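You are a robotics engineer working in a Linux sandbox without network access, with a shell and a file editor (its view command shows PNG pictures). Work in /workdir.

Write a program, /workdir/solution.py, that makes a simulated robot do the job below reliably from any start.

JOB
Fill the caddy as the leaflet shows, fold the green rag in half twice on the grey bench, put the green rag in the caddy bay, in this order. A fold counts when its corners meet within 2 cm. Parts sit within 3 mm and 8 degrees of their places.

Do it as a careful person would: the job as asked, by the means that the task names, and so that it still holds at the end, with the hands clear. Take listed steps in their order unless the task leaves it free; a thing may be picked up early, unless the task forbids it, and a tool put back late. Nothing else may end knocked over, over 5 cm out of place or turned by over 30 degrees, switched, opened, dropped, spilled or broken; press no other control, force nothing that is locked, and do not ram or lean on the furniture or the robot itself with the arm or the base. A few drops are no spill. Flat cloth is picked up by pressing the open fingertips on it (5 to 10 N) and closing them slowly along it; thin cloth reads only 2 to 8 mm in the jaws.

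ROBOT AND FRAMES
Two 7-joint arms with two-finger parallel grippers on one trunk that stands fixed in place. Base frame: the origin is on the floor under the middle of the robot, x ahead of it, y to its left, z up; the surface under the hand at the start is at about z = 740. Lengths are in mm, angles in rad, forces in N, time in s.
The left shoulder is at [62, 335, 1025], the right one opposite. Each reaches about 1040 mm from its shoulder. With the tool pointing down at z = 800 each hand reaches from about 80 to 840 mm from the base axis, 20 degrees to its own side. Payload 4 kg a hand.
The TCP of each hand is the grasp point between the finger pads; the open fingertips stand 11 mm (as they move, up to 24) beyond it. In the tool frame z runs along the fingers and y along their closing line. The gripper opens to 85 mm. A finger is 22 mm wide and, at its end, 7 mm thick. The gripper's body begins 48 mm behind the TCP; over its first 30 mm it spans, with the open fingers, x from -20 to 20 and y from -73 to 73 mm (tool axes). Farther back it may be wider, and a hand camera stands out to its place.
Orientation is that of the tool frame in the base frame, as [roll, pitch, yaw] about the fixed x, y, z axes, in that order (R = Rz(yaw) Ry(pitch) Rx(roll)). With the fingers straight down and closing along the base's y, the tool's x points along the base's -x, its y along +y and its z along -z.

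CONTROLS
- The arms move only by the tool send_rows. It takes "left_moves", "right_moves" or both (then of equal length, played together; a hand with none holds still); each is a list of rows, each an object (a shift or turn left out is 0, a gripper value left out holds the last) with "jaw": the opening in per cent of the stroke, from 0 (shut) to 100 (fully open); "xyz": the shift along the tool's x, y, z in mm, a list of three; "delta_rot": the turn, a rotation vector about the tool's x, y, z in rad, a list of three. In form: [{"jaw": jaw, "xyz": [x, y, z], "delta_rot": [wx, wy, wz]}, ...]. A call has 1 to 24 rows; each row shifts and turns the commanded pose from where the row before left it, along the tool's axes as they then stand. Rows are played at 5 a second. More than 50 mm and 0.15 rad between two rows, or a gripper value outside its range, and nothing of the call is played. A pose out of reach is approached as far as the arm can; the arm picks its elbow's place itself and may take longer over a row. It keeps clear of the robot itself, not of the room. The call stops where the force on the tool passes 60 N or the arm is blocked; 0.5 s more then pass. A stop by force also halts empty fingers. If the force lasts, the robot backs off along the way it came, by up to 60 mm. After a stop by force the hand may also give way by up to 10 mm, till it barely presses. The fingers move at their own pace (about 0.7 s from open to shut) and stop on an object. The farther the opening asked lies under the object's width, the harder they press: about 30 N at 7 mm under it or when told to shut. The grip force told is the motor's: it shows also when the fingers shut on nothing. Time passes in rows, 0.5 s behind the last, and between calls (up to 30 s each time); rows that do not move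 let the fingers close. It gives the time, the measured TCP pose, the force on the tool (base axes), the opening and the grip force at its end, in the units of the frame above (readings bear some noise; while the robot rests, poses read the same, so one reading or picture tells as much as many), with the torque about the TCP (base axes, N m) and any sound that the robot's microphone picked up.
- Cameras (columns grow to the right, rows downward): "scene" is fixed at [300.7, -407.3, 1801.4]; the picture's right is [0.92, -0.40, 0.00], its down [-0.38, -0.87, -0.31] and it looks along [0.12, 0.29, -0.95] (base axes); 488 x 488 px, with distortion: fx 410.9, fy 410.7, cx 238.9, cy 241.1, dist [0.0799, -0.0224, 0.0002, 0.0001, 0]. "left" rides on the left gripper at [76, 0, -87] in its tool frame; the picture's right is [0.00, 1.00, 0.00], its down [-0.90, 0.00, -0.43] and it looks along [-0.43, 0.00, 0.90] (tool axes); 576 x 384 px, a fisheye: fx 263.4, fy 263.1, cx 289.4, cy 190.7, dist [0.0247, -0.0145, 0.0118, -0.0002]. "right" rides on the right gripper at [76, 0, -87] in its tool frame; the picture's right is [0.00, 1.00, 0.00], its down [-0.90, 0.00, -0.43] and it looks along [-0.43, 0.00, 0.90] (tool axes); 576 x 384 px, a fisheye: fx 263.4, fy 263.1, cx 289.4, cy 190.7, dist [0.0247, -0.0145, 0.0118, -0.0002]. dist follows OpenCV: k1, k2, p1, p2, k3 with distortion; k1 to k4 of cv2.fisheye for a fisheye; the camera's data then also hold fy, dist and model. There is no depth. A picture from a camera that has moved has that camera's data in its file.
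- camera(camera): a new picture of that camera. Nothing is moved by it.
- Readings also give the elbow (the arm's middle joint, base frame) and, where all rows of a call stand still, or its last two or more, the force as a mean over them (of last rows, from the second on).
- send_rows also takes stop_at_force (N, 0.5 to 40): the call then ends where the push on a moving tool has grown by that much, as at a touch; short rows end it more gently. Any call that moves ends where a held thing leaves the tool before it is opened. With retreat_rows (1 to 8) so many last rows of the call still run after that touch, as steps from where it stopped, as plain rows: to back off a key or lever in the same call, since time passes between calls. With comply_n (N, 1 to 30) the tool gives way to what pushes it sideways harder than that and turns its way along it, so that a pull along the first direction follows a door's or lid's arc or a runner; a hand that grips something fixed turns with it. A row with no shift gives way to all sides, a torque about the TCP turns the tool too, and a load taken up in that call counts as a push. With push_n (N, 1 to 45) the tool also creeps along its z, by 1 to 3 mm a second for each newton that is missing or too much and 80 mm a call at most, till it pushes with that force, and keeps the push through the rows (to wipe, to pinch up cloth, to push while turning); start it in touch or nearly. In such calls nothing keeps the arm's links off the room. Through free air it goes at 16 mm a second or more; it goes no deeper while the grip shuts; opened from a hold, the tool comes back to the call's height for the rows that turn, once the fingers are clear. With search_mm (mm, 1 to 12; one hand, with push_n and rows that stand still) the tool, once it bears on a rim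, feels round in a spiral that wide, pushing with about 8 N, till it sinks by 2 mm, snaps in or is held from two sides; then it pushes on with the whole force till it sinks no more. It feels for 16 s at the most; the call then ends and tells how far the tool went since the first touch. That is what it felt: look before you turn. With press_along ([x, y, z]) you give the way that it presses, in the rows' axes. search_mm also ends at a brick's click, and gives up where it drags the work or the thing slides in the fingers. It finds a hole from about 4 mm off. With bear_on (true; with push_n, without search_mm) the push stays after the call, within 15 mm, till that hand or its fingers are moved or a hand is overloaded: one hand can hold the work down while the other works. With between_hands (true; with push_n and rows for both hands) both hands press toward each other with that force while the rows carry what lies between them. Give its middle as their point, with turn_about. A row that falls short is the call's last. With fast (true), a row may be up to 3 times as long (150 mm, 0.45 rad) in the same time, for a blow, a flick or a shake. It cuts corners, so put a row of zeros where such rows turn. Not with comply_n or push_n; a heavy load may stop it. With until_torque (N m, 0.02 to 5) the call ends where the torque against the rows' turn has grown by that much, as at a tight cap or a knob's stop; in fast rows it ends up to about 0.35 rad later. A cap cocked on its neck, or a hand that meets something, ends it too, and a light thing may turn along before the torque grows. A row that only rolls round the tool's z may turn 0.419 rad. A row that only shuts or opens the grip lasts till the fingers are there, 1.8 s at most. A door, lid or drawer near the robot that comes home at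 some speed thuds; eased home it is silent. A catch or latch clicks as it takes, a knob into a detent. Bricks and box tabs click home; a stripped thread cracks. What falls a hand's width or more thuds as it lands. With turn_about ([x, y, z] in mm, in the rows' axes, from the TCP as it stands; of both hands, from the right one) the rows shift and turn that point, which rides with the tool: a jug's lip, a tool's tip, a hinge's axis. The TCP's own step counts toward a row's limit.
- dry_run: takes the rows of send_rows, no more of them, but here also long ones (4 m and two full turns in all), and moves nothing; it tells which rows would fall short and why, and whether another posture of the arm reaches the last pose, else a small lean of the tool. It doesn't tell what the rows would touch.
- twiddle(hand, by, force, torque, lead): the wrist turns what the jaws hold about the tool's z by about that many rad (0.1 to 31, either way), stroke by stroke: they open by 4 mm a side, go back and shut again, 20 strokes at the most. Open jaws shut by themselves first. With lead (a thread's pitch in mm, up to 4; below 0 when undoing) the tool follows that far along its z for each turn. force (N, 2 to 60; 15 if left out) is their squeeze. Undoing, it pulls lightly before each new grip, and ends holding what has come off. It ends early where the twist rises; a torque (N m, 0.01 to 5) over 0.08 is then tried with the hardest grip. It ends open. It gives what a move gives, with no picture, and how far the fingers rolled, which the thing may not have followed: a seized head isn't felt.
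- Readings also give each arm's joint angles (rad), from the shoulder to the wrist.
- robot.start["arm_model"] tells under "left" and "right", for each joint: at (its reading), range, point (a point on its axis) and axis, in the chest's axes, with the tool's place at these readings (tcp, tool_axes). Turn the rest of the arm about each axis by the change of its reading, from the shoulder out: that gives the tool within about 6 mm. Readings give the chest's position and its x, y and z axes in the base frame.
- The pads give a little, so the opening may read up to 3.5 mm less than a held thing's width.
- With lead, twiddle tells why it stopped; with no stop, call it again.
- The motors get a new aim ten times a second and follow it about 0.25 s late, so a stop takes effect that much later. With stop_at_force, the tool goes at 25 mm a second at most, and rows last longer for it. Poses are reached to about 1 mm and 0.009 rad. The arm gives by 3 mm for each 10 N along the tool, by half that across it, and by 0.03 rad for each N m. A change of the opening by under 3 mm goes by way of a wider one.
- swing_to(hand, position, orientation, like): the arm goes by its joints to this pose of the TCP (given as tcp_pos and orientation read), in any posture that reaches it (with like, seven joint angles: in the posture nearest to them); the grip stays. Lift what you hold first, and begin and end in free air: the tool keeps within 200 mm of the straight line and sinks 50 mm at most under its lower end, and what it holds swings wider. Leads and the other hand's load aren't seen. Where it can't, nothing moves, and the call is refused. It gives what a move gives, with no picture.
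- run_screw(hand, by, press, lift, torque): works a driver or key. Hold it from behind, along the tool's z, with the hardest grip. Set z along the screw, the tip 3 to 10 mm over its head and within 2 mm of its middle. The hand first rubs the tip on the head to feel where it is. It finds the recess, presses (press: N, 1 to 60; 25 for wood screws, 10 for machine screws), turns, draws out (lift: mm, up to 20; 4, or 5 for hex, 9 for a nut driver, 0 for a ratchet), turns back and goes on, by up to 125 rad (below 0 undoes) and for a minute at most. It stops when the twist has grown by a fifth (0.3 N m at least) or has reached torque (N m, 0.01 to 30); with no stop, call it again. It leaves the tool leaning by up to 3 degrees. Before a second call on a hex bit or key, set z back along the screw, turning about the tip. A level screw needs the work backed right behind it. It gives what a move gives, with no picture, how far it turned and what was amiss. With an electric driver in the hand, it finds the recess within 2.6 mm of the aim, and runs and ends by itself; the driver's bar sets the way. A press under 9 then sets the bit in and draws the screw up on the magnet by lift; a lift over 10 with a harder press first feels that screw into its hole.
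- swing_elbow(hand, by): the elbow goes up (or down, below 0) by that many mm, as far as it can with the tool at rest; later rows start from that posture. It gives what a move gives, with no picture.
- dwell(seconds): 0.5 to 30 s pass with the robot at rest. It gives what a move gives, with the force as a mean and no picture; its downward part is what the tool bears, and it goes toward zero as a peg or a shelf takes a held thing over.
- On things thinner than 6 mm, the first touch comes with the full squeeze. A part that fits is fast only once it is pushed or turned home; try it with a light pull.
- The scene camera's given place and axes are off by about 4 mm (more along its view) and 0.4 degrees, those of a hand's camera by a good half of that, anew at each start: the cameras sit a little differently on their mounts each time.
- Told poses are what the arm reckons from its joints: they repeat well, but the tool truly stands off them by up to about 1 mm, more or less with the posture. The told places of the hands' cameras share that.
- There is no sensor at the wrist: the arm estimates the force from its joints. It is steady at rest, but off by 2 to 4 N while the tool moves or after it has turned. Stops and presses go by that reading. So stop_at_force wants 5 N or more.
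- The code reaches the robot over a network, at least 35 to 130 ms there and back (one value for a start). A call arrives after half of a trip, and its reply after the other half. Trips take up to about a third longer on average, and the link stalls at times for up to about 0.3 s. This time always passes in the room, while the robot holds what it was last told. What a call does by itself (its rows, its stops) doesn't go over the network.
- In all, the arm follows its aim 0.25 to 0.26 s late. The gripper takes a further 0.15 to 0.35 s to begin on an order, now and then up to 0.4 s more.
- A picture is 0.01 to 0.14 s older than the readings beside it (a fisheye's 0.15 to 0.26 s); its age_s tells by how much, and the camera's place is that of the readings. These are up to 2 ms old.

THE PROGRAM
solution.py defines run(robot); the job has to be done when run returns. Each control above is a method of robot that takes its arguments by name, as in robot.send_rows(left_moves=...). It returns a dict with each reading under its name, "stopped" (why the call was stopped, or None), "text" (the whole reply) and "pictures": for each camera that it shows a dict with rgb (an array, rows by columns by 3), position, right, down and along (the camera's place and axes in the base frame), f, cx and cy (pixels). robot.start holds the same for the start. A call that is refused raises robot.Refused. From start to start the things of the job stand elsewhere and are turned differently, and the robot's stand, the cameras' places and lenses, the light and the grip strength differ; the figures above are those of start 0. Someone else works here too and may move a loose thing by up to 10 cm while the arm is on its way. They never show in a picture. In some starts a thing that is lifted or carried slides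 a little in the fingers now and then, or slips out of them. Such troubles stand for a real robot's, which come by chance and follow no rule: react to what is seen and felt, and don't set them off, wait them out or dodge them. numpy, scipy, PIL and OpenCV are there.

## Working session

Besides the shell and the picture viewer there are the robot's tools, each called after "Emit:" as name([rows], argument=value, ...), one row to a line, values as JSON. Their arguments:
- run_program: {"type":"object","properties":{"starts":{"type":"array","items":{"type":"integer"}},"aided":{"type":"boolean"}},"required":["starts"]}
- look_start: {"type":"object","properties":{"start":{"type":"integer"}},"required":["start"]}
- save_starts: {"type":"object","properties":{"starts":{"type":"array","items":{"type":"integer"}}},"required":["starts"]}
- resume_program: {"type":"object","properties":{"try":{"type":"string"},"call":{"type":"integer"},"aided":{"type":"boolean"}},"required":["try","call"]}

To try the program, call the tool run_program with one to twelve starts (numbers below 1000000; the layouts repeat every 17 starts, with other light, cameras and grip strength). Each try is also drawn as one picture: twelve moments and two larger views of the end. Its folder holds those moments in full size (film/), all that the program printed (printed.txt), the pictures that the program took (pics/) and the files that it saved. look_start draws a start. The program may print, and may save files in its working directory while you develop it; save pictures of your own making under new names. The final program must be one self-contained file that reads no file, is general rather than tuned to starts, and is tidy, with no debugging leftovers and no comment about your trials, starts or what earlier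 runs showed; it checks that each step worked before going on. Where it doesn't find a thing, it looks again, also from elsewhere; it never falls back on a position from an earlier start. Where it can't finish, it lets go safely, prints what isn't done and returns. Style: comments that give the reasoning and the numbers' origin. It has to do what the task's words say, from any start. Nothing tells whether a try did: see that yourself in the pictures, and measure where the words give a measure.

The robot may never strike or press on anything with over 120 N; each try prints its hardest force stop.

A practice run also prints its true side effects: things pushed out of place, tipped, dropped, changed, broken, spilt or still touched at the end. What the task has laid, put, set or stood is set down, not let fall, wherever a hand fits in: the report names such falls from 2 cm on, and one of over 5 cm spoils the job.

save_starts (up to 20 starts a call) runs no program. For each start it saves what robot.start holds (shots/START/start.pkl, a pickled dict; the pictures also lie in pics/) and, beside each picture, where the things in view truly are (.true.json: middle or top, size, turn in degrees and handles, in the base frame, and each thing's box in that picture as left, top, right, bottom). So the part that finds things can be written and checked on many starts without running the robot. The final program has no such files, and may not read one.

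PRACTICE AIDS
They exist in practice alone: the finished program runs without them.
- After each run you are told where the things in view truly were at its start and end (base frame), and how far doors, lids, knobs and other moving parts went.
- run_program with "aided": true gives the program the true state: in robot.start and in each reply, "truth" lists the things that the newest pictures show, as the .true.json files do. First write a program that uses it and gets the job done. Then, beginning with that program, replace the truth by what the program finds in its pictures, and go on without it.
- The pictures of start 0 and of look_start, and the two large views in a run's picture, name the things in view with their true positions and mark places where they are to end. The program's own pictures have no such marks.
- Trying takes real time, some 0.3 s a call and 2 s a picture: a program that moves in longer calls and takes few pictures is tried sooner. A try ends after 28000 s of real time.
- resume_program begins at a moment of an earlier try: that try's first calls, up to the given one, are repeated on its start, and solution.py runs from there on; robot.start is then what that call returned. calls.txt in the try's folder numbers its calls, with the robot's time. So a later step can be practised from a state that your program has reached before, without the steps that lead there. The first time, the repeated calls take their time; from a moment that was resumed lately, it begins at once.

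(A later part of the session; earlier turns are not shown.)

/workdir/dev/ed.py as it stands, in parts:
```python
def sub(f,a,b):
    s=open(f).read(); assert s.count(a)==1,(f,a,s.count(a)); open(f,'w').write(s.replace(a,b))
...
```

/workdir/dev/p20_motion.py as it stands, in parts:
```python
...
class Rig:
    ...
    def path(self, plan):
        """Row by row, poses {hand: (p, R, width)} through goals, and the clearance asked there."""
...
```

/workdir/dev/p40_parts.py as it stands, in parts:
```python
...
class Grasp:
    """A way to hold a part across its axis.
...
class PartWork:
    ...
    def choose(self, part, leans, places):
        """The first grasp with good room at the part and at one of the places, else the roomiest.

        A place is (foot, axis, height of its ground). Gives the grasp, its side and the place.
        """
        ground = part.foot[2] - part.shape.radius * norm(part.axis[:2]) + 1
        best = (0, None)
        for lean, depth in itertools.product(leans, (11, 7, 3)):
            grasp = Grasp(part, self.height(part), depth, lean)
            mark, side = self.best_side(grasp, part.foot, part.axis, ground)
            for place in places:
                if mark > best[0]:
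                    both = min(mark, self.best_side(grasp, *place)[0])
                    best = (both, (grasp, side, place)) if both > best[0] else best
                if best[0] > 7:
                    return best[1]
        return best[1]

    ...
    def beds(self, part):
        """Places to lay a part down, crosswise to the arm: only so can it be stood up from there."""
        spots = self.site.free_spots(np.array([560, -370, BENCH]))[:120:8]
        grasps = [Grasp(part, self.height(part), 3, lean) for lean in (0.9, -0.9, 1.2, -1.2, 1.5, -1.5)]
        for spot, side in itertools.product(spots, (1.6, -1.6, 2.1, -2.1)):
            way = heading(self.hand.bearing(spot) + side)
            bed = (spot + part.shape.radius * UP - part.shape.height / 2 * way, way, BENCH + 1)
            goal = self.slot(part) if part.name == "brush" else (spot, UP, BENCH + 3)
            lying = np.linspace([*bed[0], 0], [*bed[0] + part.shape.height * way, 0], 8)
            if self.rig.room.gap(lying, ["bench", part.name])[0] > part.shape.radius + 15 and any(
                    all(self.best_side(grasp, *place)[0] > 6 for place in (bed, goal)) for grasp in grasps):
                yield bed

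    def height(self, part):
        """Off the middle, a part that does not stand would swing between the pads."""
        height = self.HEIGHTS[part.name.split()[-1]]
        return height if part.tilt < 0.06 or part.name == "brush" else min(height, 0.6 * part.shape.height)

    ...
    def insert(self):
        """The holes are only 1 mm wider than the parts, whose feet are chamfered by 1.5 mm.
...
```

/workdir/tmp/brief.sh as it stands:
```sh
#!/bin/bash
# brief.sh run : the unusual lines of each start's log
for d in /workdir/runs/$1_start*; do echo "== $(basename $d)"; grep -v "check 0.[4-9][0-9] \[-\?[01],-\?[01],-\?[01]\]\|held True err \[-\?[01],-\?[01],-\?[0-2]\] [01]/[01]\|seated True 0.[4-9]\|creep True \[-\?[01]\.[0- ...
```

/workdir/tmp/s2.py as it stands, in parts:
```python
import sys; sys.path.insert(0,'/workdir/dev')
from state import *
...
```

```bash
cd /workdir/dev; export OMP_NUM_THREADS=1; cat > /workdir/tmp/e.py <<'E'
import sys; sys.path.insert(0,'/workdir/dev')
from ed import *
f='/workdir/dev/p40_parts.py'
sub(f,'Grasp(part, self.height(part), 3, lean) for lean in (0.9, -0.9, 1.2, -1.2, 1.5, -1.5)]','Grasp(part, self.height(part), 1, lean) for lean in (0.9, -0.9, 1.35, -1.35)]')
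sub(f,'itertools.product(leans, (11, 7, 3))','itertools.product(leans, (11, 7, 3) + (1,) * (part.name == "brush"))')
E
python /workdir/tmp/e.py; cd ../tmp; (python s2.py 1 14 > o1.txt & python s2.py 2 14 > o2.txt; wait); cat o1.txt o2.txt | grep -i "brush\|FAIL"; cd ../dev;  ./var.sh "[0]" p30_sight.py p35_things.py p38_site.py p40_parts.py dbg_parts.py t_parts.py; cat p50_rag.py
```

```text
8 brush [723.0, -604.0, 740.0] 0.4 l1.82B l1.35 1s
14 brush [524.0, -255.0, 746.0] -2.4 l1.57B l1.35 2s
1 brush [626.0, -382.0, 740.0] -2.2 l-1.35 0s
5 brush [451.0, -498.0, 740.0] -1.6 l1.35 0s
3 brush [336.0, -676.0, 740.0] 1.4 l1.35 0s
13 brush [543.0, -412.0, 740.0] -0.0 l-1.57B l1.35 2s
9 brush [457.0, -81.0, 746.0] -2.1 l1.57B l1.35 2s
3 brush [628.0, -614.0, 740.0] -1.5 l1.35 0s


# ---------------------------------------------------------- seeing the rag

# The rag's print: six cells a side, each a green field and then a pale line, so
# that one of any two opposite edges ends in a pale hem.
RAG, CELL, LINE = 297.0, 49.5, 7.0


def tints(view):
    """Log ratios green/red and green/blue, zero on grey things, and log brightness."""
    rgb = cv2.GaussianBlur(view.rgb.astype(np.float32), (0, 0), 0.7) + 6
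    red, green, blue = np.moveaxis(np.log(rgb), 2, 0)
    a, b = green - red, green - blue
    grey = (np.abs(a) < 0.22) & (np.abs(b) < 0.25) & (rgb[..., 1] > 60)
    return a - np.median(a[grey]), b - np.median(b[grey]), green


class Corner:
    """One of the rag's own corners, with its edges ahead and back along the outline."""

    def __init__(self, p, ahead, back):
        self.p, self.ahead, self.back = p, ahead, back


class Sheet:
    """The rag as one picture shows it, mapped onto the surface under it."""

    def __init__(self, view, z=BENCH + 2):
        self.view, self.z = view, z
        self.rgb = view.rgb.astype(np.float32)
        self.green = np.minimum(*tints(view)[:2])
        origin = np.array([100.0, -600.0, z])
        x, y = np.meshgrid(np.arange(900.0), np.arange(1400.0), indexing="ij")
        green = self.read(self.green, origin + np.dstack([x, y, 0 * x]))
        core = cv2.erode((green > 0.14).astype(np.uint8), np.ones((9, 9))) > 0
        if core.sum() < 800:
            raise Trouble("the rag is not in view")
        self.level = float(np.median(green[core]))
        mask = cv2.morphologyEx((green > 0.45 * self.level).astype(np.uint8), cv2.MORPH_OPEN,
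                                np.ones((3, 3)))
        mask = cv2.morphologyEx(mask, cv2.MORPH_CLOSE,  # bridges the pale lines
                                cv2.getStructuringElement(cv2.MORPH_ELLIPSE, (21, 21)))
        line = max(cv2.findContours(mask, cv2.RETR_EXTERNAL, cv2.CHAIN_APPROX_NONE)[0],
                   key=cv2.contourArea)
        self.area = cv2.contourArea(line)
        self.origin, self.mask = origin, cv2.drawContours(0 * mask, [line], 0, 1, -1)
        rows, columns = np.nonzero(self.mask[::2, ::2])
        self.points = origin + 2.0 * np.column_stack([rows, columns, 0 * rows])
        self.middle = self.points.mean(0)
        ring = ndimage.gaussian_filter1d(line[:, 0, ::-1].astype(float), 1.5, axis=0, mode="wrap")
        if cv2.contourArea(ring.astype(np.float32), True) < 0:
            ring = ring[::-1]
        ring = np.vstack([ring, ring[:1]])
        run = np.append(0, np.cumsum(np.linalg.norm(np.diff(ring, axis=0), axis=1)))
        at = np.arange(0, run[-1], 2.0)  # anticlockwise, a point every 2 mm
        self.outline = origin + np.column_stack([np.interp(at, run, ring[:, 0]),
                                                 np.interp(at, run, ring[:, 1]), 0 * at])

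    def read(self, image, points):
        return sample(image, self.view.project(points))

    def profile(self, image, p, u, steps, half_width):
        """Values at p + steps * u, as the median over a band across u."""
        across = np.arange(-half_width, half_width + 1, 2.0)[:, None, None] * np.cross(UP, u)
        return np.median(self.read(image, p + np.asarray(steps)[:, None] * u + across), axis=0)

    def along(self, i):
        return self.outline[np.asarray(i) % len(self.outline)]

    def end(self, u):
        """The farthest point along u, and the way into the cloth from there."""
        p = self.outline[np.argmax(self.outline @ u)]
        near = self.points[np.linalg.norm(self.points - p, axis=1) < 55]
        return p, unit(near.mean(0) - p)

    def corners(self):
        """Square bends of the outline where the print starts as it does at an edge."""
        def edge(i, j):
            points = self.along(np.arange(i, j, np.sign(j - i)))
            _, spread, axes = np.linalg.svd(points - points.mean(0), full_matrices=False)
            way = axes[0] * np.sign(axes[0] @ (points[-1] - points[0]))
            return points.mean(0), way, spread[1] / np.sqrt(len(points))

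        def cell(p, u, v):
            g = self.profile(self.green, p + 22 * u, v, np.arange(64.0), 15)
            return (min(g[6:35].min(), g[55:].max()) - g[39:52].min()) / max(np.median(g[6:35]), 0.05)

        i = np.arange(len(self.outline))
        a, b = self.along(i + 12) - self.outline, self.along(i - 12) - self.outline
        inner = np.arctan2(np.cross(a, b)[:, 2], (a * b).sum(1)) % (2 * np.pi)
        found = []
        for k in i[(inner == ndimage.minimum_filter1d(inner, 15, mode="wrap")) & (inner < 2.1)]:
            (p, u, bent_u), (q, v, bent_v) = edge(k + 3, k + 26), edge(k - 3, k - 26)
            if abs(u @ v) > 0.35 or max(bent_u, bent_v) > 2.2:
                continue
            p = p + u * np.linalg.solve(np.column_stack([u, -v])[:2], (q - p)[:2])[0]
            if min(cell(p, u, v), cell(p, v, u)) > 0.35 and norm(p - self.outline[k]) < 9:
                found.append(Corner(p, u, v))
        return found

    def covers(self, points):
        return sample(self.mask, (np.asarray(points) - self.origin)[..., 1::-1]) > 0

    def runs(self):
        """Stretches of the outline that follow a thread, as (first, last) index.

        There the pale lines meet the outline squarely and a cell apart.
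        """
        count = len(self.outline)
        i = np.arange(count)
        tangent = self.along(i + 8) - self.along(i - 8)
        tangent /= np.linalg.norm(tangent, axis=1)[:, None]
        depth = np.arange(5, 34, 4.0)[:, None]
        bands = np.array([self.read(self.green, self.outline[:, None] + depth * way[:, None])
                          for way in np.cross(UP, tangent) + np.multiply.outer([0, -0.17, 0.17], tangent)])
        pale, field = bands.max(2).min(0), np.median(bands[0], axis=1)
        beside = np.minimum(np.roll(field, 7), np.roll(field, -7))
        lines = i[(pale == ndimage.minimum_filter1d(pale, 21, mode="wrap")) & (pale < 0.72 * beside)
                  & (beside > 0.6 * self.level)]

        def linked(a, b):
            chord = self.along(b) - self.along(a)
            return (abs(norm(chord) - CELL) < 9 and (b - a) % count < 32
                    and min(unit(chord) @ tangent[a], unit(chord) @ tangent[b]) > 0.95)

        def reach(a, step):
            beyond = self.along(a + step * np.arange(26)) - self.along(a)
            straight = np.abs(np.cross(beyond, tangent[a % count])[:, 2]) < 4 + np.arange(26) / 8
            return a + step * (np.argmin(np.append(straight, False)) - 1)

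        links = {a: b for a, b in zip(lines, np.roll(lines, -1)) if linked(a, b)}
        found = []
        for first in set(links) - set(links.values()):
            last = first
            while last in links:
                last = links[last]
            found.append((reach(first, -1), reach(first + (last - first) % count, 1)))
        return found

    def paleness(self, points):
        return np.clip(1 - self.read(self.green, points) / self.level, 0, 1)

    def crossings(self):
        """Where two pale lines cross on smooth cloth, as (place, heading of one line)."""
        def shifted(image, by):
            return cv2.warpAffine(image, np.array([[1, 0, -by[1] / 2], [0, 1, -by[0] / 2]]), image.shape)

        steps = np.arange(-260, 260, 2.0)
        grid = self.middle + np.dstack([*np.meshgrid(steps, steps, indexing="ij"), np.zeros((260, 260))])
        pale = self.paleness(grid)
        angles, scores = np.arange(12) * np.pi / 24, []
        for angle in angles:
            ways = [heading(angle + k * np.pi / 2) for k in range(4)]
            arms = [np.mean([shifted(pale, r * u) for r in (7, 11, 15, 19)], axis=0) for u in ways]
            fields = [shifted(pale, 15 * (u + np.cross(UP, u))) for u in ways]
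            scores.append(np.min(arms, axis=0) - np.max(fields, axis=0))
        best = np.max(scores, axis=0)
        peaks = (best == ndimage.maximum_filter(best, 15)) & (best > 0.17)
        return list(zip(grid[peaks], angles[np.argmax(scores, axis=0)[peaks]]))

    def line_length(self, p, u):
        """How far a pale line runs on from p, about along u, between green fields."""
        steps, lengths = np.arange(7, 44.0, 2)[:, None], []
        for slant in np.linspace(-0.2, 0.2, 9):
            way = unit(u + slant * np.cross(UP, u))
            line, a, b = (self.paleness(p + steps * way + k * np.cross(UP, way)) for k in (0, 11, -11))
            lengths.append(5 + 2 * np.argmin(np.append(line - np.maximum(a, b) > 0.1, False)))
        return max(lengths)

    def threads(self):
        """Pairs of places on one pale line of one layer, with room for a pinch at each."""
        def onward(i, u):
            for j, (q, angle) in enumerate(crossings):
                step = q - crossings[i][0]
                if (abs(norm(step) - CELL) < 8 and unit(step) @ u > 0.95
                        and np.cos(4 * (angle_of(step) - angle)) > 0.5
                        and min(self.line_length(crossings[i][0], unit(step)),
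                                self.line_length(q, -unit(step))) > 28):
                    return j, unit(step)
            return None, None

        def place(p, out):
            if min(self.line_length(p, way * np.cross(UP, out)) for way in (1, -1)) < 33:
                return None
            return p + np.clip(self.line_length(p, out) - 19, 0, 20) * out

        crossings, found = self.crossings(), []
        for (i, (p, angle)), k in itertools.product(enumerate(crossings), range(4)):
            u = heading(angle + k * np.pi / 2)
            first = place(p, -u)
            j, u = onward(i, u) if first is not None else (None, None)
            while j is not None:
                last = place(crossings[j][0], u)
                if last is not None and i < j:
                    found.append((first, last))
                j, u = onward(j, u)
        return found

    def promise(self, a, b):
        """A mark for a thread: long, and a cell's width from the outline as beside an edge."""
        n = np.cross(UP, unit(b - a))
        rim = any(self.covers([p + way * 40 * n for p in (a, b)]).all()
                  and not self.covers([p + way * 54 * n for p in (a, b)]).any() for way in (1, -1))
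        return norm(b - a) + 45 * rim - 0.1 * (a[0] + b[0]) / 2

    def free_edge(self, first, last):
        """Whether a stretch of the outline is a whole edge of well opened cloth, not a fold."""
        n = np.cross(UP, unit(self.along(last) - self.along(first)))
        return (last - first >= 115 and self.area > 0.55 * RAG ** 2
                and all(self.pale_line(self.along(i) + (CELL - LINE / 2) * n, n, 6) is not None
                        for i in (first + 14, last - 14)))

    def inset(self, i, step, ridge):
        """The first place from outline point i on where a pinch has both fingers on the cloth."""
        inward = np.cross(UP, ridge)
        fingers = np.array([way * 26 * inward + x * ridge for way in (-1, 1) for x in (-8, 8)])
        for k in range(9, 40):
            p = self.along(i + step * k) + 32 * inward
            if self.covers(p + fingers).all():
                return p
        return None

    def pale_line(self, p, u, within=9):
        """The middle of the pale line that crosses the way u near p, or None."""
        steps = np.arange(-within - 6, within + 6.1, 0.5)
        g = ndimage.gaussian_filter1d(self.profile(self.green, p, u, steps, 14), 3)
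        k = int(np.argmin(g))
        if abs(steps[k]) > within or g[k] > 0.72 * min(g[:k].max(), g[k:].max()):
            return None
        return p + steps[k] * u

    def border(self, p, u, half_width=14):
        """Where the green ends on the way u from p, a point within 40 mm of that edge."""
        steps = np.arange(-40, 40, 0.5)
        g = self.profile(self.green, p, u, steps, half_width)
        green = np.nonzero(g > 0.62 * self.level)[0]
        if not len(green):
            raise Trouble("the rag's edge is not where its outline is")
        return p + steps[green.max()] * u

    def near_corner(self, guess, out, n):
        """The green's corner near a guess, where an end facing `out` meets the edge facing -n."""
        p, q = self.border(guess + 35 * n, out, 24), self.border(guess - 35 * out, -n, 24)
        return p + n * ((q - p) @ n)

    def hem(self, a, b):
        """Width of pale cloth outside the green along the edge a to b, in line widths."""
        u, steps = np.cross(unit(b - a), UP), np.arange(-56, 19.0)
        starts = [self.border(p, u) for p in np.linspace(a, b, 14)[2:-2]]
        rgb = np.median([self.profile(self.rgb, p, u, steps, 14) for p in starts], axis=0)
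        green, bench = rgb[26:46].mean(0), rgb[-5:].mean(0)
        pale = rgb[:22][np.argmax(rgb[:22, 0])]
        shares = np.linalg.lstsq(np.column_stack([pale - bench, green - bench]), (rgb - bench).T,
                                 rcond=None)[0][0]
        return float(shares[55:65].sum() / max(shares[:22].sum(), 1.0))

    def rectangle(self):
        """Middle, long axis, the two side lengths and the share of it that is green."""
        middle, size, angle = cv2.minAreaRect(self.outline[:, :2].astype(np.float32))
        axis = heading(np.radians(angle) + (np.pi / 2 if size[1] > size[0] else 0))
        return at_height(middle, self.z), axis, max(size), min(size), self.area / np.prod(size)

    def midline(self, first, last):
        """Ends of the middle line that runs beside a stretch of the outline.

        None unless that is a whole free edge and the cloth is flat to well beyond
        the line: full width, and the printed lines at their pitch.
        """
        if last - first < 125:
            return None
        edge = self.along(np.arange(first + 8, last - 7))
        e = unit(edge[-20:].mean(0) - edge[:20].mean(0))
        n = np.cross(UP, e)
        local = (self.points - edge.mean(0)) @ np.column_stack([e, n])
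        low, high = np.percentile(local[(local[:, 1] > 20) & (local[:, 1] < 200), 0], [0.5, 99.5])
        covered = ((local > [low, 0]) & (local < [high, 235])).all(1).sum() * 4 / ((high - low) * 235)
        if abs(high - low - (RAG - LINE)) > 13 or covered < 0.93:
            return None
        a, b = (edge.mean(0) + x * e for x in (low, high))
        hem = self.hem(a, b) > 0.45
        ends = []
        for corner, out in ((a, -e), (b, e)):
            p = self.border(corner - 27 * out, -n) - LINE / 2 * n
            if not self.covers([p + 250 * n]).all():  # a deeper flap would not drop open
                return None
            for _ in range(3):
                p = self.pale_line(p + CELL * n, n, 6)
< truncated lines 297-367 >
...ght.p - aside.p) > 20:
            right.go(right.shifted(UP * max(930 - right.tip[2], 0) - 20 * LEFT), aside)
        view = left.aim(np.array([x, y, BENCH]), distance, 0.0)
        left.go(left.shifted(UP * max(900 - left.tip[2], 0), jaw=60), view)
        self.rig.wait(0.5)
        return Sheet(left.look())

    def take(self, *holds, push=7, count=10):
        """Close on the cloth and lift it a little; gives what the jaws then read."""
        rig = self.rig
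        rig.go({h.hand: [h.hand.tip_at(h.p + 220 * UP, h.side, jaw=h.width, tilt=h.leaning["tilt"]),
                         h.hand.tip_at(h.p + 30 * UP, h.side, **h.leaning),
                         Goal(h.tcp, h.R, speed=60)] for h in holds}, touching=["bench"])
        rig.send({h.hand: [{"jaw": 100 * h.width / Hand.STROKE}] * 3 for h in holds}, push_n=push)
        rig.send({h.hand: h.closing(count) for h in holds}, push_n=push)
        self.rise([h.hand for h in holds], 18, 70)
        rig.send({h.hand: [{"jaw": 0}] for h in holds})
        widths = [hold.hand.width for hold in holds]
        if min(widths) < self.HELD:
            raise Trouble("the fingers missed the cloth")
        return widths

    def rise(self, hands, by, speed=150):
        self.rig.go({hand: [hand.shifted(by * UP, speed)] for hand in hands}, touching=["bench"])

    def let_go(self, *hands, sweep=None):
        """Open and rise; a sweep first tips the standing crease over."""
        self.rig.send({hand: [{"jaw": 30 if sweep is not None else 45}] for hand in hands})
        shift = 2 * UP + (0 if sweep is None else 40 * sweep)
        self.rig.go({hand: [hand.shifted(shift, 80), hand.shifted(shift + 70 * UP)] for hand in hands},
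                    touching=["bench"])

    def slip_off(self, hand):
        """Open a little and draw a slanted hand back from under the flap that it holds."""
        hand.grip(13)
        back = -40 * hand.R[:, 2]
        hand.go(hand.shifted(back, 50), hand.shifted(back + 60 * UP), touching=["bench", "bay"])

    @staticmethod
    def apart(span):
        """The lean that keeps the hands' bodies clear of each other at a span."""
        return float(np.interp(span, [90, 200], [0.36, 0.0]))

    def abreast(self, span, *places, left_at=None):
        """Both hands, `span` apart across the robot, through (x, height, speed).

        From where they stand they wheel round their middle, so the span is kept.
        """
        left, right = self.left, self.right
        y = max(self.mid, self.low + 50 + span / 2) if left_at is None else left_at - span / 2
        stops = [(np.array([x, y, BENCH + z]), np.pi / 2, speed) for x, z, speed in places]
        middle, angle = (left.tip + right.tip) / 2, angle_of(left.tip - right.tip)
        for t in np.linspace(1, 0, int(abs(angle - np.pi / 2) / 0.4) + 2)[1:-1]:
            stops.insert(0, (middle + t * (stops[-len(places)][0] - middle),
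                             angle + t * (np.pi / 2 - angle), places[0][2]))
        self.rig.go({hand: [hand.tip_at(p + way * span / 2 * heading(side), side, speed,
                                        tilt=toward(-way * heading(side), self.apart(span)))
                            for p, side, speed in stops]
                     for hand, way in ((left, 1), (right, -1))}, touching=["bench"])

    def lay_out(self, hang, start, left_at=None):
        """Lift what both hands hold, draw it taut and lay it down trailing.

        The hands go forward a little faster than down, so that the lower edge
        is drawn back flat as it lands.
        """
        rig, left, right = self.rig, self.left, self.right
        span = max(norm(left.tip - right.tip) - 10, 88)
        self.rise(rig.hands, 70)
        self.abreast(span, (start + 20, hang + 55, 180))
        pull = [{"xyz": (left.R.T @ LEFT * 10).tolist()}] * int((390 - span) / 10 + 1)
        taut = rig.send({left: pull}, stop_at_force=5.5)
        span = max(norm(left.tip - right.tip) - 7, 88)
        if not taut or min(left.width, right.width) < 0.6:
            raise Trouble("the rag slipped")
        self.abreast(span, (start - 15, hang + 40, 150), left_at=left_at)
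        rig.wait(1.0)
        self.abreast(span, (start - 5, hang + 15, 120), (start + hang + 30, 13, 120), left_at=left_at)

    def on_bench(self, p):
        return p[0] > self.site.front + 25 and p[1] < self.high - 25

    def across(self, a, b):
        """Pinches for both hands at two points, with the pleats on their line.

        The left arm can reach over the right one, but not the other way round.
        """
        a, b = sorted((a, b), key=lambda p: -p @ heading(1.0))
        e, lean = unit(a - b), self.apart(norm(a - b))
        if e @ heading(1.0) < 0.2 or norm(a - b) < 90 or not (self.on_bench(a) and self.on_bench(b)):
            raise Blocked("the two places do not suit the hands")
        return Hold(self.left, a, e, tilt=toward(-e, lean)), Hold(self.right, b, e, tilt=toward(e, lean))

    # -- spreading

    def draw_out(self, sheet, attempt):
        """Hang the heap from one of its ends and lay it out across the robot."""
        left = self.left
        ways = [heading(2.4 * (attempt + k)) for k in range(8)]  # a new end each time
        for p, inward in map(sheet.end, ways):
            with contextlib.suppress(Blocked):
                if self.on_bench(p + 32 * inward):
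                    self.take(Hold(left, p + 32 * inward, inward))
                    break
        else:
            raise Trouble("no end of the rag can be taken")
        # The rag hangs up to 350 mm long; on a narrow bench it is laid askew.
        way = heading(np.arcsin(np.clip((self.high - self.low - 80) / 350, 0.5, 0.98)))
        end = np.array([self.near + 60 + 340 * way[0], min(self.mid + 160, self.high - 50), BENCH])
        over = np.array([self.near + 110, self.mid, 960])
        left.go(left.shifted(30 * UP + 30 * unit(over - left.tip), 100), left.tip_at(over),
                left.tip_at(end - 330 * way + 375 * UP, angle_of(way)), touching=["bench"])
        self.rig.wait(0.8)
        left.go(left.tip_at(end - 310 * way + 310 * UP), left.tip_at(end + 25 * UP, speed=150))
        self.let_go(left)

    def choices(self, sheet, ends):
        """Pairs of places to hang the rag from, the best first.

        Hung from a whole edge, the cloth is flat. Hung from one thread it falls
        into square flaps, which bare longer threads and at last an edge. Where
        no thread shows, two far ends at least draw the heap apart.
        """
        for first, last in sheet.runs():
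            e = unit(sheet.along(last) - sheet.along(first))
            a, b = sheet.inset(first, 1, e), sheet.inset(last, -1, e)
            if a is not None and b is not None and sheet.free_edge(first, last):
                yield "edge", a, b
        for a, b in sorted(sheet.threads(), key=lambda pair: -sheet.promise(*pair)):
            yield "thread", a, b
        pairs = [(sheet.end(heading(angle)), sheet.end(-heading(angle))) for angle in np.arange(0, 3, 0.5)]
        for (p, u), (q, v) in sorted(pairs, key=lambda pair: -norm(pair[0][0] - pair[1][0])):
            if ends and norm(p - q) > 180:
                yield "ends", p + 34 * u, q + 34 * v

    def rehang(self, sheet, ends):
        """Hang the rag from the best two places that the hands can take; tells their kind."""
        for kind, a, b in self.choices(sheet, ends):
            try:
                self.take(*self.across(a, b), **(TOP if kind != "ends" else {}))
            except Blocked:
                continue
            self.lay_out(245, self.near - 10)
            self.let_go(self.left, self.right)
            return kind
        return None

    def spread(self):
        """Work the rag flat; gives the holds on its middle line."""
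        kind = None
        for attempt in range(30):
            try:
                sheet = self.see(self.near + 155, self.mid, 510)
                for run in sheet.runs():
                    ends = sheet.midline(*run)
                    if ends:
                        with contextlib.suppress(Blocked):
                            return self.middle_holds(*ends)
                kind = self.rehang(sheet, ends=kind != "ends")
                if kind is None:
                    self.draw_out(sheet, attempt)
            except Trouble as trouble:
                self.recover(trouble)
        raise Trouble("the rag could not be spread")

    def recover(self, trouble):
        """Set down whatever the hands hold, on the free part of the bench."""
        print("rag:", trouble)
        rig = self.rig
        high = [hand for hand in rig.hands if 0.5 < hand.width < 15 and hand.tip[2] > BENCH + 60]
        for hand in rig.hands:
            if hand not in high:
                hand.grip(45)
        with contextlib.suppress(Trouble):
            if len(high) == 2:
                self.abreast(max(norm(self.left.tip - self.right.tip) - 10, 88), (self.near + 230, 20, 150))
            elif high:
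                hand, way = high[0], high[0] is self.left
                down = np.array([self.near + 200, self.mid + (90 if way else -90), BENCH + 30])
                hand.go(hand.tip_at(at_height(down, hand.tip[2]) - 120 * AHEAD), hand.tip_at(down, speed=150))
        for hand in high:
            hand.grip(45)

    # -- folding

    def middle_holds(self, a, b):
        e = unit(b - a)
        # The half that lands first goes round the outside of the bend and comes
        # out some mm short, so it is given that much more.
        shift = np.cross(UP, e) * np.sign(np.cross(UP, e)[0]) * -3
        return self.across(a + 20 * e + shift, b - 20 * e + shift)

    def fold_once(self, holds):
        """Lift the flat cloth by its middle line: the halves hang side by side."""
        self.take(*holds)
        self.lay_out(RAG / 2 - self.PLEAT, self.site.front + 50, left_at=self.high + 5)
        self.let_go(self.left, self.right, sweep=AHEAD)

    def half(self):
        """The once-folded rag: sheet, middle, and the way along the crease."""
        sheet = self.see(self.site.front + 150, self.high - 100, 300, room=600)
        middle, axis, long, short, filled = sheet.rectangle()
        if not (RAG - 20 < long < RAG + 10 and RAG / 2 - 16 < short < RAG / 2 + 11 and filled > 0.9):
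            raise Trouble(f"the first fold came out {long:.0f} by {short:.0f} mm")
        return sheet, middle, axis * np.sign(axis[1])

    def take_overhang(self, edge, out):
        """Grip the cloth that juts over the bench at `edge`, one finger from below.

        On the bench a fingertip rides over the lowest layer; here it gets under all.
        """
        left, side, width = self.left, angle_of(np.cross(out, UP)), 56.0
        jut = edge[1] - self.high

        def goal(y, z, width, speed):  # for the tip of the lower pad
            pad = at_height(edge, BENCH + z) + (y - jut) * out
            pose = left.least_lean(lambda R: pad - R @ [0, -width / 2, finger_length(width)], side,
                                   along=side, tilt=toward(-out, 0.9))
            return Goal(*pose, jaw=width, speed=speed)

        under = -0.8 * jut  # the slanted pad then passes beneath the cloth's edge
        left.go(goal(jut + 14, 170, width, 200), goal(jut + 14, 30, width, 200),
                goal(jut + 14, under, width, 100))
        left.go(goal(11, under, width, 50), goal(6, 2, width, 50),
                *[goal(5, 2, w, 50) for w in np.linspace(width, 0, 9)[1:]], touching=["bench"])
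        left.grip(0)
        if left.width < self.HELD:
            raise Trouble("the fingers missed the rag's end")

    def fold_again(self):
        """Carry the half's left end over onto the right one."""
        left = self.left
        sheet, middle, e = self.half()
        n = np.cross(e, UP)
        fixed, moved = (sheet.near_corner(middle + way * RAG / 2 * e - RAG / 4 * n, way * e, n) for way in (-1, 1))
        # The pale hem lies outside the green that was measured, at one end or the other.
        hem = LINE if sheet.hem(fixed + 115 * n, fixed + 5 * n) > 0.45 else -LINE
        self.take_overhang(moved + RAG / 4 * n, e)
        side, held = left.side, left.tip - moved
        goal = fixed - (held @ e + hem) * e + (held @ n) * n
        crease, reach = (goal + left.tip) / 2, (left.tip - goal) @ e / 2
        # Up before inwards, and never taut: stiff cloth would shove or drag its lower half.
        arc = ((reach - 8, 35, -0.6), (0.62 * reach, 80, -0.2), (15, reach - 10, 0.0),
               (-35, 95, 0.3), (35 - reach, 52, 0.9), (-reach - LAST, 19, 0.9))
        left.go(*[left.tip_at(at_height(crease, BENCH + z) + x * e, side, 90, along=side, tilt=toward(e, roll))
                  for x, z, roll in arc], touching=["bench"])
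        self.slip_off(left)

    def quarter(self):
        sheet = self.see(self.site.front + 150, self.high - 195, 280, room=600)
        middle, axis, long, short, filled = sheet.rectangle()
        if not (short > RAG / 2 - 20 and long < RAG / 2 + 14 and filled > 0.88):
            raise Trouble(f"the second fold came out {long:.0f} by {short:.0f} mm")
        return sheet, middle, axis

    # -- stowing

    def bay_goals(self, way, side, hang):
        """Over the bay, down into it, and along a way across it with the rag trailing."""
        bay = self.site.bay

        def goal(x, z, roll=0.0, speed=90):
            return self.left.tip_at(bay + x * way + z * UP, side, speed, along=side, tilt=toward(-way, roll))

        return [goal(-80, hang + 200, speed=160), goal(-80, hang + 22, speed=130),
                goal(-72, hang + 5), goal(-45, hang - 14, BROLL / 4), goal(20, 40, BROLL),
                goal(hang - RAG / 4 + 4, 18, BROLL)]

    def stow(self):
        """Scoop the folded rag up by its last crease and lay it in the bay."""
        left = self.left
        sheet, middle, axis = self.quarter()
        out = min((axis, -axis, np.cross(UP, axis), np.cross(axis, UP)), key=lambda u: -u[1])
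        edge, hang = sheet.border(middle + RAG / 4 * out, out, 40), RAG / 2 - FLAP
        self.take(Hold(left, edge + (6 - FLAP / 2) * out, np.cross(UP, out), width=FLAP + 12,
                       scoop=out, thickness=THICK), push=PUSH, count=12)
        body = np.sign(-out @ left.R[:, 1])
        left.go(left.shifted(100 * UP - 60 * out, 90), left.shifted(300 * UP - 60 * out), touching=["bench"])
        for flipped, k in itertools.product((FLIP, -FLIP), (1, 3, 0, 2)):
            way = heading(self.site.yaw + k * np.pi / 2)
            with contextlib.suppress(Blocked):
                goals = self.bay_goals(way, angle_of(way) + flipped * body * np.pi / 2, hang)
                self.rig.rows({left: goals}, touching=["bay"])
                break
        else:
            raise Trouble("the hand does not fit into the bay")
        left.go(*goals[:2])
        self.rig.wait(1.0)
        left.go(*goals[2:], touching=["bay"])
        self.slip_off(left)
```

Emit:
run_program(starts=[21,25,30,17,27], aided=true)

```text
start 21: the program ran to its end; ended at 443 s after 249 calls; force stops 0; side effects: none; picture: runs/043_start21/film.png
truly, at the start (base frame, mm): paint caddy middle [414.0, -33.0, 757.0], turned 79.0 degrees; orange dropper bottle middle [464.0, -411.0, 779.0], turned 81.0 degrees; brown dropper bottle middle [418.0, -601.0, 779.0], turned -125.0 degrees; grey dropper bottle middle [543.0, -604.0, 779.0], turned 169.0 degrees; yellow pigment jar middle [254.0, -303.0, 758.0], turned 90.0 degrees; white rinsing cup middle [488.0, -343.0, 768.0], turned -117.0 degrees; red stippling brush middle [358.0, -353.0, 818.0], turned -87.0 degrees; green rag middle [429.0, 209.0, 768.0], its own corners [[410.0, 240.0, 741.0], [353.0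, 148.0, 742.0], [389.0, 221.0, 813.0], [519.0, 241.0, 742.0]], 20% lying open; grey bench top [625.0, -20.0, 740.0], turned -90.0 degrees; caddy bay top [426.0, 28.0, 746.0], turned 79.0 degrees; paint caddy leaflet middle [701.0, -119.0, 873.0], turned -96.0 degrees; bottle board middle [363.0, -353.0, 753.0], turned -87.0 degrees
truly, at the end (base frame, mm): paint caddy middle [414.0, -33.0, 757.0], turned 79.0 degrees; orange dropper bottle middle [453.0, -178.0, 785.0], turned 21.0 degrees; brown dropper bottle middle [389.0, -166.0, 785.0], turned 161.0 degrees; grey dropper bottle middle [325.0, -154.0, 785.0], turned 139.0 degrees; yellow pigment jar middle [448.0, -118.0, 767.0], turned 6.0 degrees; white rinsing cup middle [352.0, -100.0, 774.0], turned 62.0 degrees; red stippling brush middle [408.0, -88.0, 816.0], turned 47.0 degrees; green rag middle [429.0, 209.0, 768.0], its own corners [[410.0, 240.0, 741.0], [353.0, 148.0, 742.0], [389.0, 221.0, 813.0], [519.0, 241.0, 742.0]], 20% lying open; grey bench top [625.0, -20.0, 740.0], turned -90.0 degrees; caddy bay top [426.0, 28.0, 746.0], turned 79.0 degrees; bottle board middle [363.0, -353.0, 753.0], turned -87.0 degrees; paint caddy leaflet middle [701.0, -119.0, 873.0], turned -96.0 degrees

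start 25: the program ran to its end; ended at 405 s after 232 calls; force stops 0; side effects: none; picture: runs/043_start25/film.png
truly, at the start (base frame, mm): paint caddy middle [524.0, -154.0, 757.0], turned 66.0 degrees; orange dropper bottle middle [616.0, -393.0, 779.0], turned -40.0 degrees; brown dropper bottle middle [591.0, -543.0, 779.0], turned -94.0 degrees; grey dropper bottle middle [652.0, -539.0, 779.0], turned 78.0 degrees; yellow pigment jar middle [547.0, -405.0, 769.0], turned -11.0 degrees; white rinsing cup middle [428.0, -530.0, 774.0], turned 101.0 degrees; red stippling brush middle [499.0, -489.0, 818.0], turned -90.0 degrees; green rag middle [505.0, 169.0, 763.0], its own corners [[521.0, 202.0, 741.0], [424.0, 175.0, 741.0], [454.0, 184.0, 781.0], [629.0, 207.0, 741.0]], 20% lying open; grey bench top [775.0, -120.0, 740.0], turned -90.0 degrees; caddy bay top [550.0, -98.0, 746.0], turned 66.0 degrees; bottle board middle [504.0, -489.0, 753.0], turned -90.0 degrees
truly, at the end (base frame, mm): paint caddy middle [524.0, -154.0, 757.0], turned 66.0 degrees; orange dropper bottle middle [528.0, -305.0, 785.0], turned -145.0 degrees; brown dropper bottle middle [468.0, -278.0, 785.0], turned 56.0 degrees; grey dropper bottle middle [408.0, -252.0, 785.0], turned -117.0 degrees; yellow pigment jar middle [536.0, -244.0, 767.0], turned -131.0 degrees; white rinsing cup middle [450.0, -205.0, 774.0], turned 28.0 degrees; red stippling brush middle [505.0, -207.0, 816.0], turned -90.0 degrees; green rag middle [505.0, 169.0, 763.0], its own corners [[521.0, 202.0, 741.0], [424.0, 175.0, 741.0], [454.0, 184.0, 781.0], [629.0, 207.0, 741.0]], 20% lying open; grey bench top [775.0, -120.0, 740.0], turned -90.0 degrees; caddy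 bay top [550.0, -98.0, 746.0], turned 66.0 degrees; bottle board middle [504.0, -489.0, 753.0], turned -91.0 degrees

start 30: the program ran to its end; ended at 343 s after 195 calls; force stops 0; side effects: none; picture: runs/043_start30/film.png
truly, at the start (base frame, mm): paint caddy middle [386.0, -133.0, 757.0], turned 111.0 degrees; orange dropper bottle middle [480.0, -621.0, 779.0], turned -28.0 degrees; brown dropper bottle middle [489.0, -397.0, 779.0], turned -45.0 degrees; grey dropper bottle middle [247.0, -416.0, 779.0], turned -87.0 degrees; yellow pigment jar middle [370.0, -505.0, 769.0], turned -92.0 degrees; white rinsing cup middle [522.0, -494.0, 768.0], turned 79.0 degrees; red stippling brush middle [350.0, -447.0, 818.0], turned -94.0 degrees; green rag middle [415.0, 176.0, 764.0], its own corners [[432.0, 210.0, 741.0], [338.0, 187.0, 741.0], [344.0, 195.0, 778.0], [511.0, 211.0, 741.0]], 19% lying open; grey bench top [625.0, -70.0, 740.0], turned -90.0 degrees; caddy bay top [364.0, -74.0, 746.0], turned 111.0 degrees; bottle board middle [355.0, -448.0, 753.0], turned -94.0 degrees; paint caddy leaflet middle [710.0, -179.0, 873.0], turned -76.0 degrees
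truly, at the end (base frame, mm): paint caddy middle [386.0, -132.0, 757.0], turned 111.0 degrees; orange dropper bottle middle [495.0, -237.0, 785.0], turned 168.0 degrees; brown dropper bottle middle [434.0, -259.0, 785.0], turned -15.0 degrees; grey dropper bottle middle [372.0, -283.0, 785.0], turned -42.0 degrees; yellow pigment jar middle [457.0, -188.0, 767.0], turned -136.0 degrees; white rinsing cup middle [368.0, -222.0, 774.0], turned -57.0 degrees; red stippling brush middle [409.0, -184.0, 816.0], turned -34.0 degrees; green rag middle [415.0, 176.0, 764.0], its own corners [[432.0, 210.0, 741.0], [338.0, 187.0, 741.0], [344.0, 195.0, 778.0], [511.0, 211.0, 741.0]], 19% lying open; grey bench top [625.0, -70.0, 740.0], turned -90.0 degrees; caddy bay top [364.0, -74.0, 746.0], turned 111.0 degrees; paint caddy leaflet middle [710.0, -179.0, 873.0], turned -76.0 degrees; bottle board middle [355.0, -448.0, 753.0], turned -94.0 degrees

start 17: the program ran to its end; ended at 393 s after 236 calls; force stops 0; side effects: none; picture: runs/043_start17/film.png
truly, at the start (base frame, mm): paint caddy middle [492.0, -81.0, 757.0], turned -95.0 degrees; orange dropper bottle middle [410.0, -421.0, 787.0], turned -20.0 degrees; brown dropper bottle middle [363.0, -315.0, 779.0], turned 171.0 degrees; grey dropper bottle middle [343.0, -450.0, 779.0], turned -26.0 degrees; yellow pigment jar middle [598.0, -497.0, 761.0], turned -53.0 degrees; white rinsing cup middle [408.0, -501.0, 772.0], turned 14.0 degrees; red stippling brush middle [460.0, -385.0, 818.0], turned -90.0 degrees; green rag middle [520.0, 229.0, 759.0], its own corners [[514.0, 293.0, 763.0], [443.0, 257.0, 745.0], [611.0, 113.0, 741.0], [623.0, 260.0, 741.0]], 35% lying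 open; grey bench top [725.0, -20.0, 740.0], turned -90.0 degrees; caddy bay top [487.0, -143.0, 746.0], turned -95.0 degrees; bottle board middle [465.0, -385.0, 753.0], turned -90.0 degrees; paint caddy leaflet middle [811.0, -142.0, 873.0], turned -83.0 degrees
truly, at the end (base frame, mm): paint caddy middle [492.0, -81.0, 757.0], turned -95.0 degrees; orange dropper bottle middle [438.0, 60.0, 785.0], turned 70.0 degrees; brown dropper bottle middle [504.0, 54.0, 785.0], turned -99.0 degrees; grey dropper bottle middle [569.0, 48.0, 785.0], turned 124.0 degrees; yellow pigment jar middle [451.0, 0.0, 767.0], turned -98.0 degrees; white rinsing cup middle [546.0, -9.0, 774.0], turned -44.0 degrees; red stippling brush middle [493.0, -25.0, 816.0], turned 30.0 degrees; green rag middle [520.0, 229.0, 759.0], its own corners [[514.0, 293.0, 763.0], [443.0, 257.0, 745.0], [611.0, 113.0, 741.0], [623.0, 260.0, 741.0]], 35% lying open; grey bench top [725.0, -20.0, 740.0], turned -90.0 degrees; caddy bay top [487.0, -143.0, 746.0], turned -95.0 degrees; bottle board middle [465.0, -385.0, 753.0], turned -90.0 degrees

start 27: the program ran to its end; ended at 409 s after 247 calls; force stops 0; side effects: none; picture: runs/043_start27/film.png
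truly, at the start (base frame, mm): paint caddy middle [469.0, -215.0, 757.0], turned -79.0 degrees; orange dropper bottle middle [382.0, -634.0, 787.0], turned -115.0 degrees; brown dropper bottle middle [538.0, -566.0, 779.0], turned 158.0 degrees; grey dropper bottle middle [296.0, -470.0, 779.0], turned 39.0 degrees; yellow pigment jar middle [440.0, -551.0, 769.0], turned 130.0 degrees; white rinsing cup middle [345.0, -707.0, 772.0], turned -6.0 degrees; red stippling brush middle [416.0, -593.0, 818.0], turned -93.0 degrees; green rag middle [450.0, 39.0, 764.0], its own corners [[456.0, 72.0, 741.0], [363.0, 25.0, 741.0], [389.0, 52.0, 790.0], [538.0, 79.0, 741.0]], 19% lying open; grey bench top [675.0, -220.0, 740.0], turned -90.0 degrees; caddy bay top [481.0, -276.0, 746.0], turned -79.0 degrees; bottle board middle [421.0, -594.0, 753.0], turned -93.0 degrees; paint caddy leaflet middle [762.0, -332.0, 873.0], turned -86.0 degrees
truly, at the end (base frame, mm): paint caddy middle [469.0, -215.0, 757.0], turned -79.0 degrees; orange dropper bottle middle [379.0, -94.0, 785.0], turned -40.0 degrees; brown dropper bottle middle [444.0, -81.0, 785.0], turned -22.0 degrees; grey dropper bottle middle [510.0, -70.0, 785.0], turned 53.0 degrees; yellow pigment jar middle [407.0, -147.0, 767.0], turned -158.0 degrees; white rinsing cup middle [502.0, -130.0, 774.0], turned -106.0 degrees; red stippling brush middle [455.0, -161.0, 816.0], turned -93.0 degrees; green rag middle [450.0, 39.0, 764.0], its own corners [[456.0, 72.0, 741.0], [363.0, 25.0, 741.0], [389.0, 52.0, 790.0], [538.0, 79.0, 741.0]], 19% lying open; grey bench top [675.0, -220.0, 740.0], turned -90.0 degrees; caddy bay top [481.0, -276.0, 746.0], turned -79.0 degrees; paint caddy leaflet middle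 [762.0, -332.0, 873.0], turned -86.0 degrees
```

```bash
cd /workdir; tmp/brief.sh 043 200; sed -n 295,368p dev/p50_rag.py
```

```text
== 043_start17
[40 v10 t=77] site 305 603 -632 cad [0.4,-0.7] 0.0 [-2.3,1.3,-1.2,2.0,-1.5,1.1]
[52 v14 t=89] found gre 0.50 [1,1,0] 0/0 bro 0.73 [0,0,0] 0/0 ora 0.71 [0,1,0] 0/0 bru 0.69 [0,0,0] 0/0 cup 0.86 [0,1,0] 14/13 jar 0.75 [0,0,0] 0/0
[68 v16 t=126]  creep False [0.1,-0.6,5.0] [0,1,-2]
[89 v19 t=158]  creep False [0.3,0.5,6.3] [2,0,-1]
[111 v22 t=193]  creep False [0.2,-1.1,5.4] [-1,0,0]
[133 v25 t=228]  creep False [-0.0,-0.7,5.8] [1,1,0]
[141 v26 t=239] plan cup lean 0.15 d11 side 0.7 ('[465,-542,740]', '[0.0,0.0,1.0]')
[154 v27 t=262]  creep True [-81.2,-533.7,-22.6] [0,0,1]
[168 v31 t=279] found cup 0.81 [0,0,0] 0/0 jar 0.74 [0,0,0] 0/0
[184 v33 t=305]  creep False [-0.4,-0.0,6.2] [0,0,0]
[206 v36 t=339]  creep False [0.2,-0.7,5.6] [0,1,-1]
[214 v37 t=351]  seated False 0.31 [0,2,0] 0/0
[226 v41 t=366] found jar 0.44 [0,-8,8] 22/0
[233 v43 t=387] found jar 0.45 [-1,0,2] 0/0
[236 v44 t=393] DONE
== 043_start21
[38 v10 t=79] site 206 603 -643 cad [0.2,-0.7] 0.2 [-0.3,-0.0,-0.4,-0.1,0.2,-0.4]
[50 v14 t=92] found gre 0.55 [0,1,0] 0/0 bro 0.79 [0,1,0] 0/0 ora 0.74 [0,1,0] 0/0 bru 0.79 [1,0,0] 0/0 cup 0.69 [0,1,0] 0/0 jar 0.77 [0,0,-1] 86/90
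[65 v16 t=126]  creep False [-0.4,-0.1,5.8] [-1,-1,0]
[87 v19 t=160]  creep False [0.2,-0.3,5.7] [0,0,-1]
[111 v22 t=203]  creep False [0.3,-0.1,6.3] [-1,-1,0]
[137 v25 t=249]  creep False [-0.2,0.2,5.9] [1,-1,0]
[159 v28 t=287]  creep False [0.7,-0.0,6.0] [-2,2,0]
[167 v29 t=299] plan jar lean 1.82 d7 side 0.2 ('[558,-382,758]', '[0.0,1.0,0.0]')
[170 v30 t=304]  check 0.51 [0,0,-2] 86/90
[180 v30 t=323]  creep True [110.5,-263.9,-5.5] [1,0,0]
[194 v34 t=342] found jar 0.74 [0,0,0] 86/90
[194 v34 t=342] plan jar lean -0.75 d3 side 1.3 ('[558,-433,740]', '[0.0,0.0,1.0]')
[198 v35 t=357]  check 0.66 [0,2,1] 88/90
[209 v35 t=379]  creep True [111.1,-315.8,-22.1] [0,0,1]
[224 v39 t=401] found jar 0.65 [0,0,0] 0/0
[237 v41 t=424]  creep False [0.3,0.2,5.0] [-2,0,-1]
[249 v43 t=443] DONE
== 043_start25
[38 v10 t=76] site 356 505 -745 cad [0.7,0.5] -0.4 [0.1,0.5,1.0,-0.7,1.1,0.3]
[50 v14 t=90] found gre 0.48 [0,1,0] 0/0 bro 0.77 [0,1,0] 0/0 ora 0.75 [0,0,0] 0/0 bru 0.79 [1,1,0] 0/0 cup 0.77 [0,0,0] 23/23 jar 0.83 [0,1,0] 0/0
[65 v16 t=124]  creep False [-0.9,-1.0,5.8] [0,1,2]
[89 v19 t=164]  creep False [1.4,-0.3,5.4] [-1,-1,0]
[110 v22 t=199]  creep False [-0.7,0.2,5.7] [-1,0,0]
[133 v25 t=236]  creep False [0.2,-0.2,6.0] [0,0,-2]
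[139 v26 t=246] plan cup lean 0.15 d11 side -1.6 ('[444,-631,740]', '[0.0,0.0,1.0]')
[151 v27 t=270]  creep True [-3.6,-426.0,-22.7] [1,-1,0]
[165 v31 t=290] found cup 0.84 [0,0,0] 0/0 jar 0.80 [0,0,0] 0/0
[182 v33 t=324]  creep False [0.1,-0.4,5.9] [0,0,-1]
[208 v36 t=369]  creep False [-0.4,-0.6,5.1] [0,2,0]
[216 v37 t=381]  seated False 0.62 [0,0,0] 0/0
[229 v41 t=400] found jar 0.46 [-1,1,2] 0/0
[232 v42 t=404] DONE
== 043_start27
[38 v10 t=80] site 256 403 -845 cad [0.6,-0.3] -0.2 [0.6,-0.2,-2.5,-0.8,1.1,1.4]
[50 v14 t=93] found gre 0.52 [0,0,0] 0/0 bro 0.62 [0,0,0] 0/0 ora 0.64 [-1,0,0] 0/0 bru 0.79 [-1,-1,0] 0/0 cup 0.80 [0,1,-1] 14/13 jar 0.75 [-1,-1,0] 0/0
[65 v16 t=125]  creep False [0.9,-0.6,6.4] [0,1,0]
[88 v19 t=161]  creep False [-0.5,-0.7,6.0] [0,0,0]
[110 v22 t=196]  creep False [-0.2,-0.6,5.2] [0,1,0]
[133 v25 t=232]  creep False [-0.5,-0.5,5.8] [1,-1,1]
[141 v26 t=244] plan cup lean 0.15 d11 side 1.0 ('[392,-755,740]', '[0.0,0.0,1.0]')
[153 v27 t=266]  creep True [-110.2,-625.2,-22.9] [0,0,0]
[167 v31 t=286] found cup 0.79 [0,-1,0] 0/0 jar 0.77 [0,-1,0] 0/0
[181 v33 t=310]  creep False [-0.2,0.4,5.9] [0,0,1]
trying again: the jar is not where it was
[208 v39 t=350] found jar 0.74 [-1,-1,0] 0/0
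[224 v41 t=377]  creep False [-0.2,0.4,5.7] [-1,0,1]
[232 v42 t=388]  seated False 0.34 [1,-1,0] 0/0
[244 v46 t=405] found jar 0.51 [1,0,2] 0/0
[247 v47 t=409] DONE
== 043_start30
[38 v10 t=78] site 205 553 -694 cad [-0.4,-0.1] -0.4 [-0.5,-0.1,1.1,0.9,0.6,-0.1]
[50 v14 t=91] found gre 0.55 [-1,1,0] 0/0 bro 0.70 [-1,0,0] 0/0 ora 0.78 [0,0,0] 0/0 bru 0.70 [0,0,0] 0/0 cup 0.80 [-1,0,0] 0/0 jar 0.83 [0,-1,0] 0/0
[65 v16 t=120]  creep False [-0.2,-0.1,5.6] [-1,0,0]
[86 v19 t=154]  creep False [0.2,-0.1,6.7] [0,0,1]
[110 v22 t=195]  creep False [0.6,-0.3,5.2] [0,-1,0]
[134 v25 t=231]  creep False [0.2,0.1,5.0] [-1,0,1]
[155 v28 t=269]  creep False [-0.5,-1.1,6.1] [0,1,1]
[182 v31 t=320]  creep False [0.1,0.4,5.6] [1,0,0]
[195 v33 t=342] DONE

# -------------------------------------------------------- handling the rag

class Hold:
    """A grip on cloth at a point of the bench; what is gripped stands along `ridge`.

    As a pinch, both fingertips slide and raise a pleat. As a scoop, the finger
    on the side `scoop` slides on the bench and turns the cloth's edge up against
    the other one, which pins all layers down.
    """

    def __init__(self, hand, p, ridge, width=48.0, tilt=np.zeros(3), scoop=None, thickness=0.0):
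        self.hand, self.p, self.width, self.scoop = hand, at_height(p, BENCH), width, scoop
        side = angle_of(ridge)
        self.side = side + np.pi * (abs(wrap(side - hand.bearing(p))) > 2.5)
        if scoop is not None:  # tipped so that both fingers touch at once
            tilt = tilt + toward(-scoop, thickness / width)
        self.leaning = {"along": self.side, "tilt": tilt}

        def place(R):
            lean = R[2, 0]  # a leaning fingertip touches with a corner, 11 mm off its middle
            touch = R @ [-11 * np.clip(lean / 0.15, -1, 1), 0, finger_length(width)]
            return self.p + UP * (4 + thickness / 2) - touch

        self.tcp, self.R = hand.least_lean(place, self.side, **self.leaning)

    @property
    def pose(self):
        return self.tcp, self.R, self.width

    def closing(self, count):
        rows = [{"jaw": 100 * w / Hand.STROKE} for w in np.linspace(self.width, 0, count + 1)]
        rows += [{"jaw": 0}, {"jaw": 0}]
        if self.scoop is not None:  # the hand follows, a row late as the fingers are
            for row in rows[2:-1]:
                row["xyz"] = (self.R.T @ -self.scoop * self.width / 2 / count).tolist()
        return rows


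class RagWork:
    """Spreads the rag, folds it twice and lays it in the bay."""

    PLEAT = 24.0  # half of a pinch's opening stands between the pads
    FLAP = 28.0  # so much of an edge stands between them after a scoop
    # Jaw readings: a layer squeezes to 1.1 mm, and a pleat or a folded edge has two.
    HELD, MANY = 1.4, 3.7

    def __init__(self, rig, site):
        self.rig, self.site = rig, site
        self.left, self.right = rig.hands
        # The free part of the bench, left of the caddy and not too near the left shoulder.
        self.near = max(site.front + 35, 330)
        self.low, self.high = site.caddy_left(), site.left
        self.mid = min(self.low + 235, (self.low + self.high) / 2 + 5)

    # -- moves

    def see(self, x, y, distance, room=170):
        """Look down with the left hand's camera; the right hand makes so much room."""
        left, right = self.left, self.right
        for hand in (right, left):
            if hand.tip[2] < 800:
                self.rise([hand], 810 - hand.tip[2])
        aside = right.tip_at(np.array([self.near + 60, max(self.low - room, -520), 1050]), 0.6, jaw=60)
        if norm(right.p - aside.p) > 20:
            right.go(right.shifted(UP * max(930 - right.tip[2], 0) - 20 * LEFT), aside)
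        view = left.aim(np.array([x, y, BENCH]), distance, 0.0)
        left.go(left.shifted(UP * max(900 - left.tip[2], 0), jaw=60), view)
        self.rig.wait(0.5)
        return Sheet(left.look())

    def take(self, *holds, push=7, count=10):
        """Close on the cloth and lift it a little; gives what the jaws then read."""
        rig = self.rig
```

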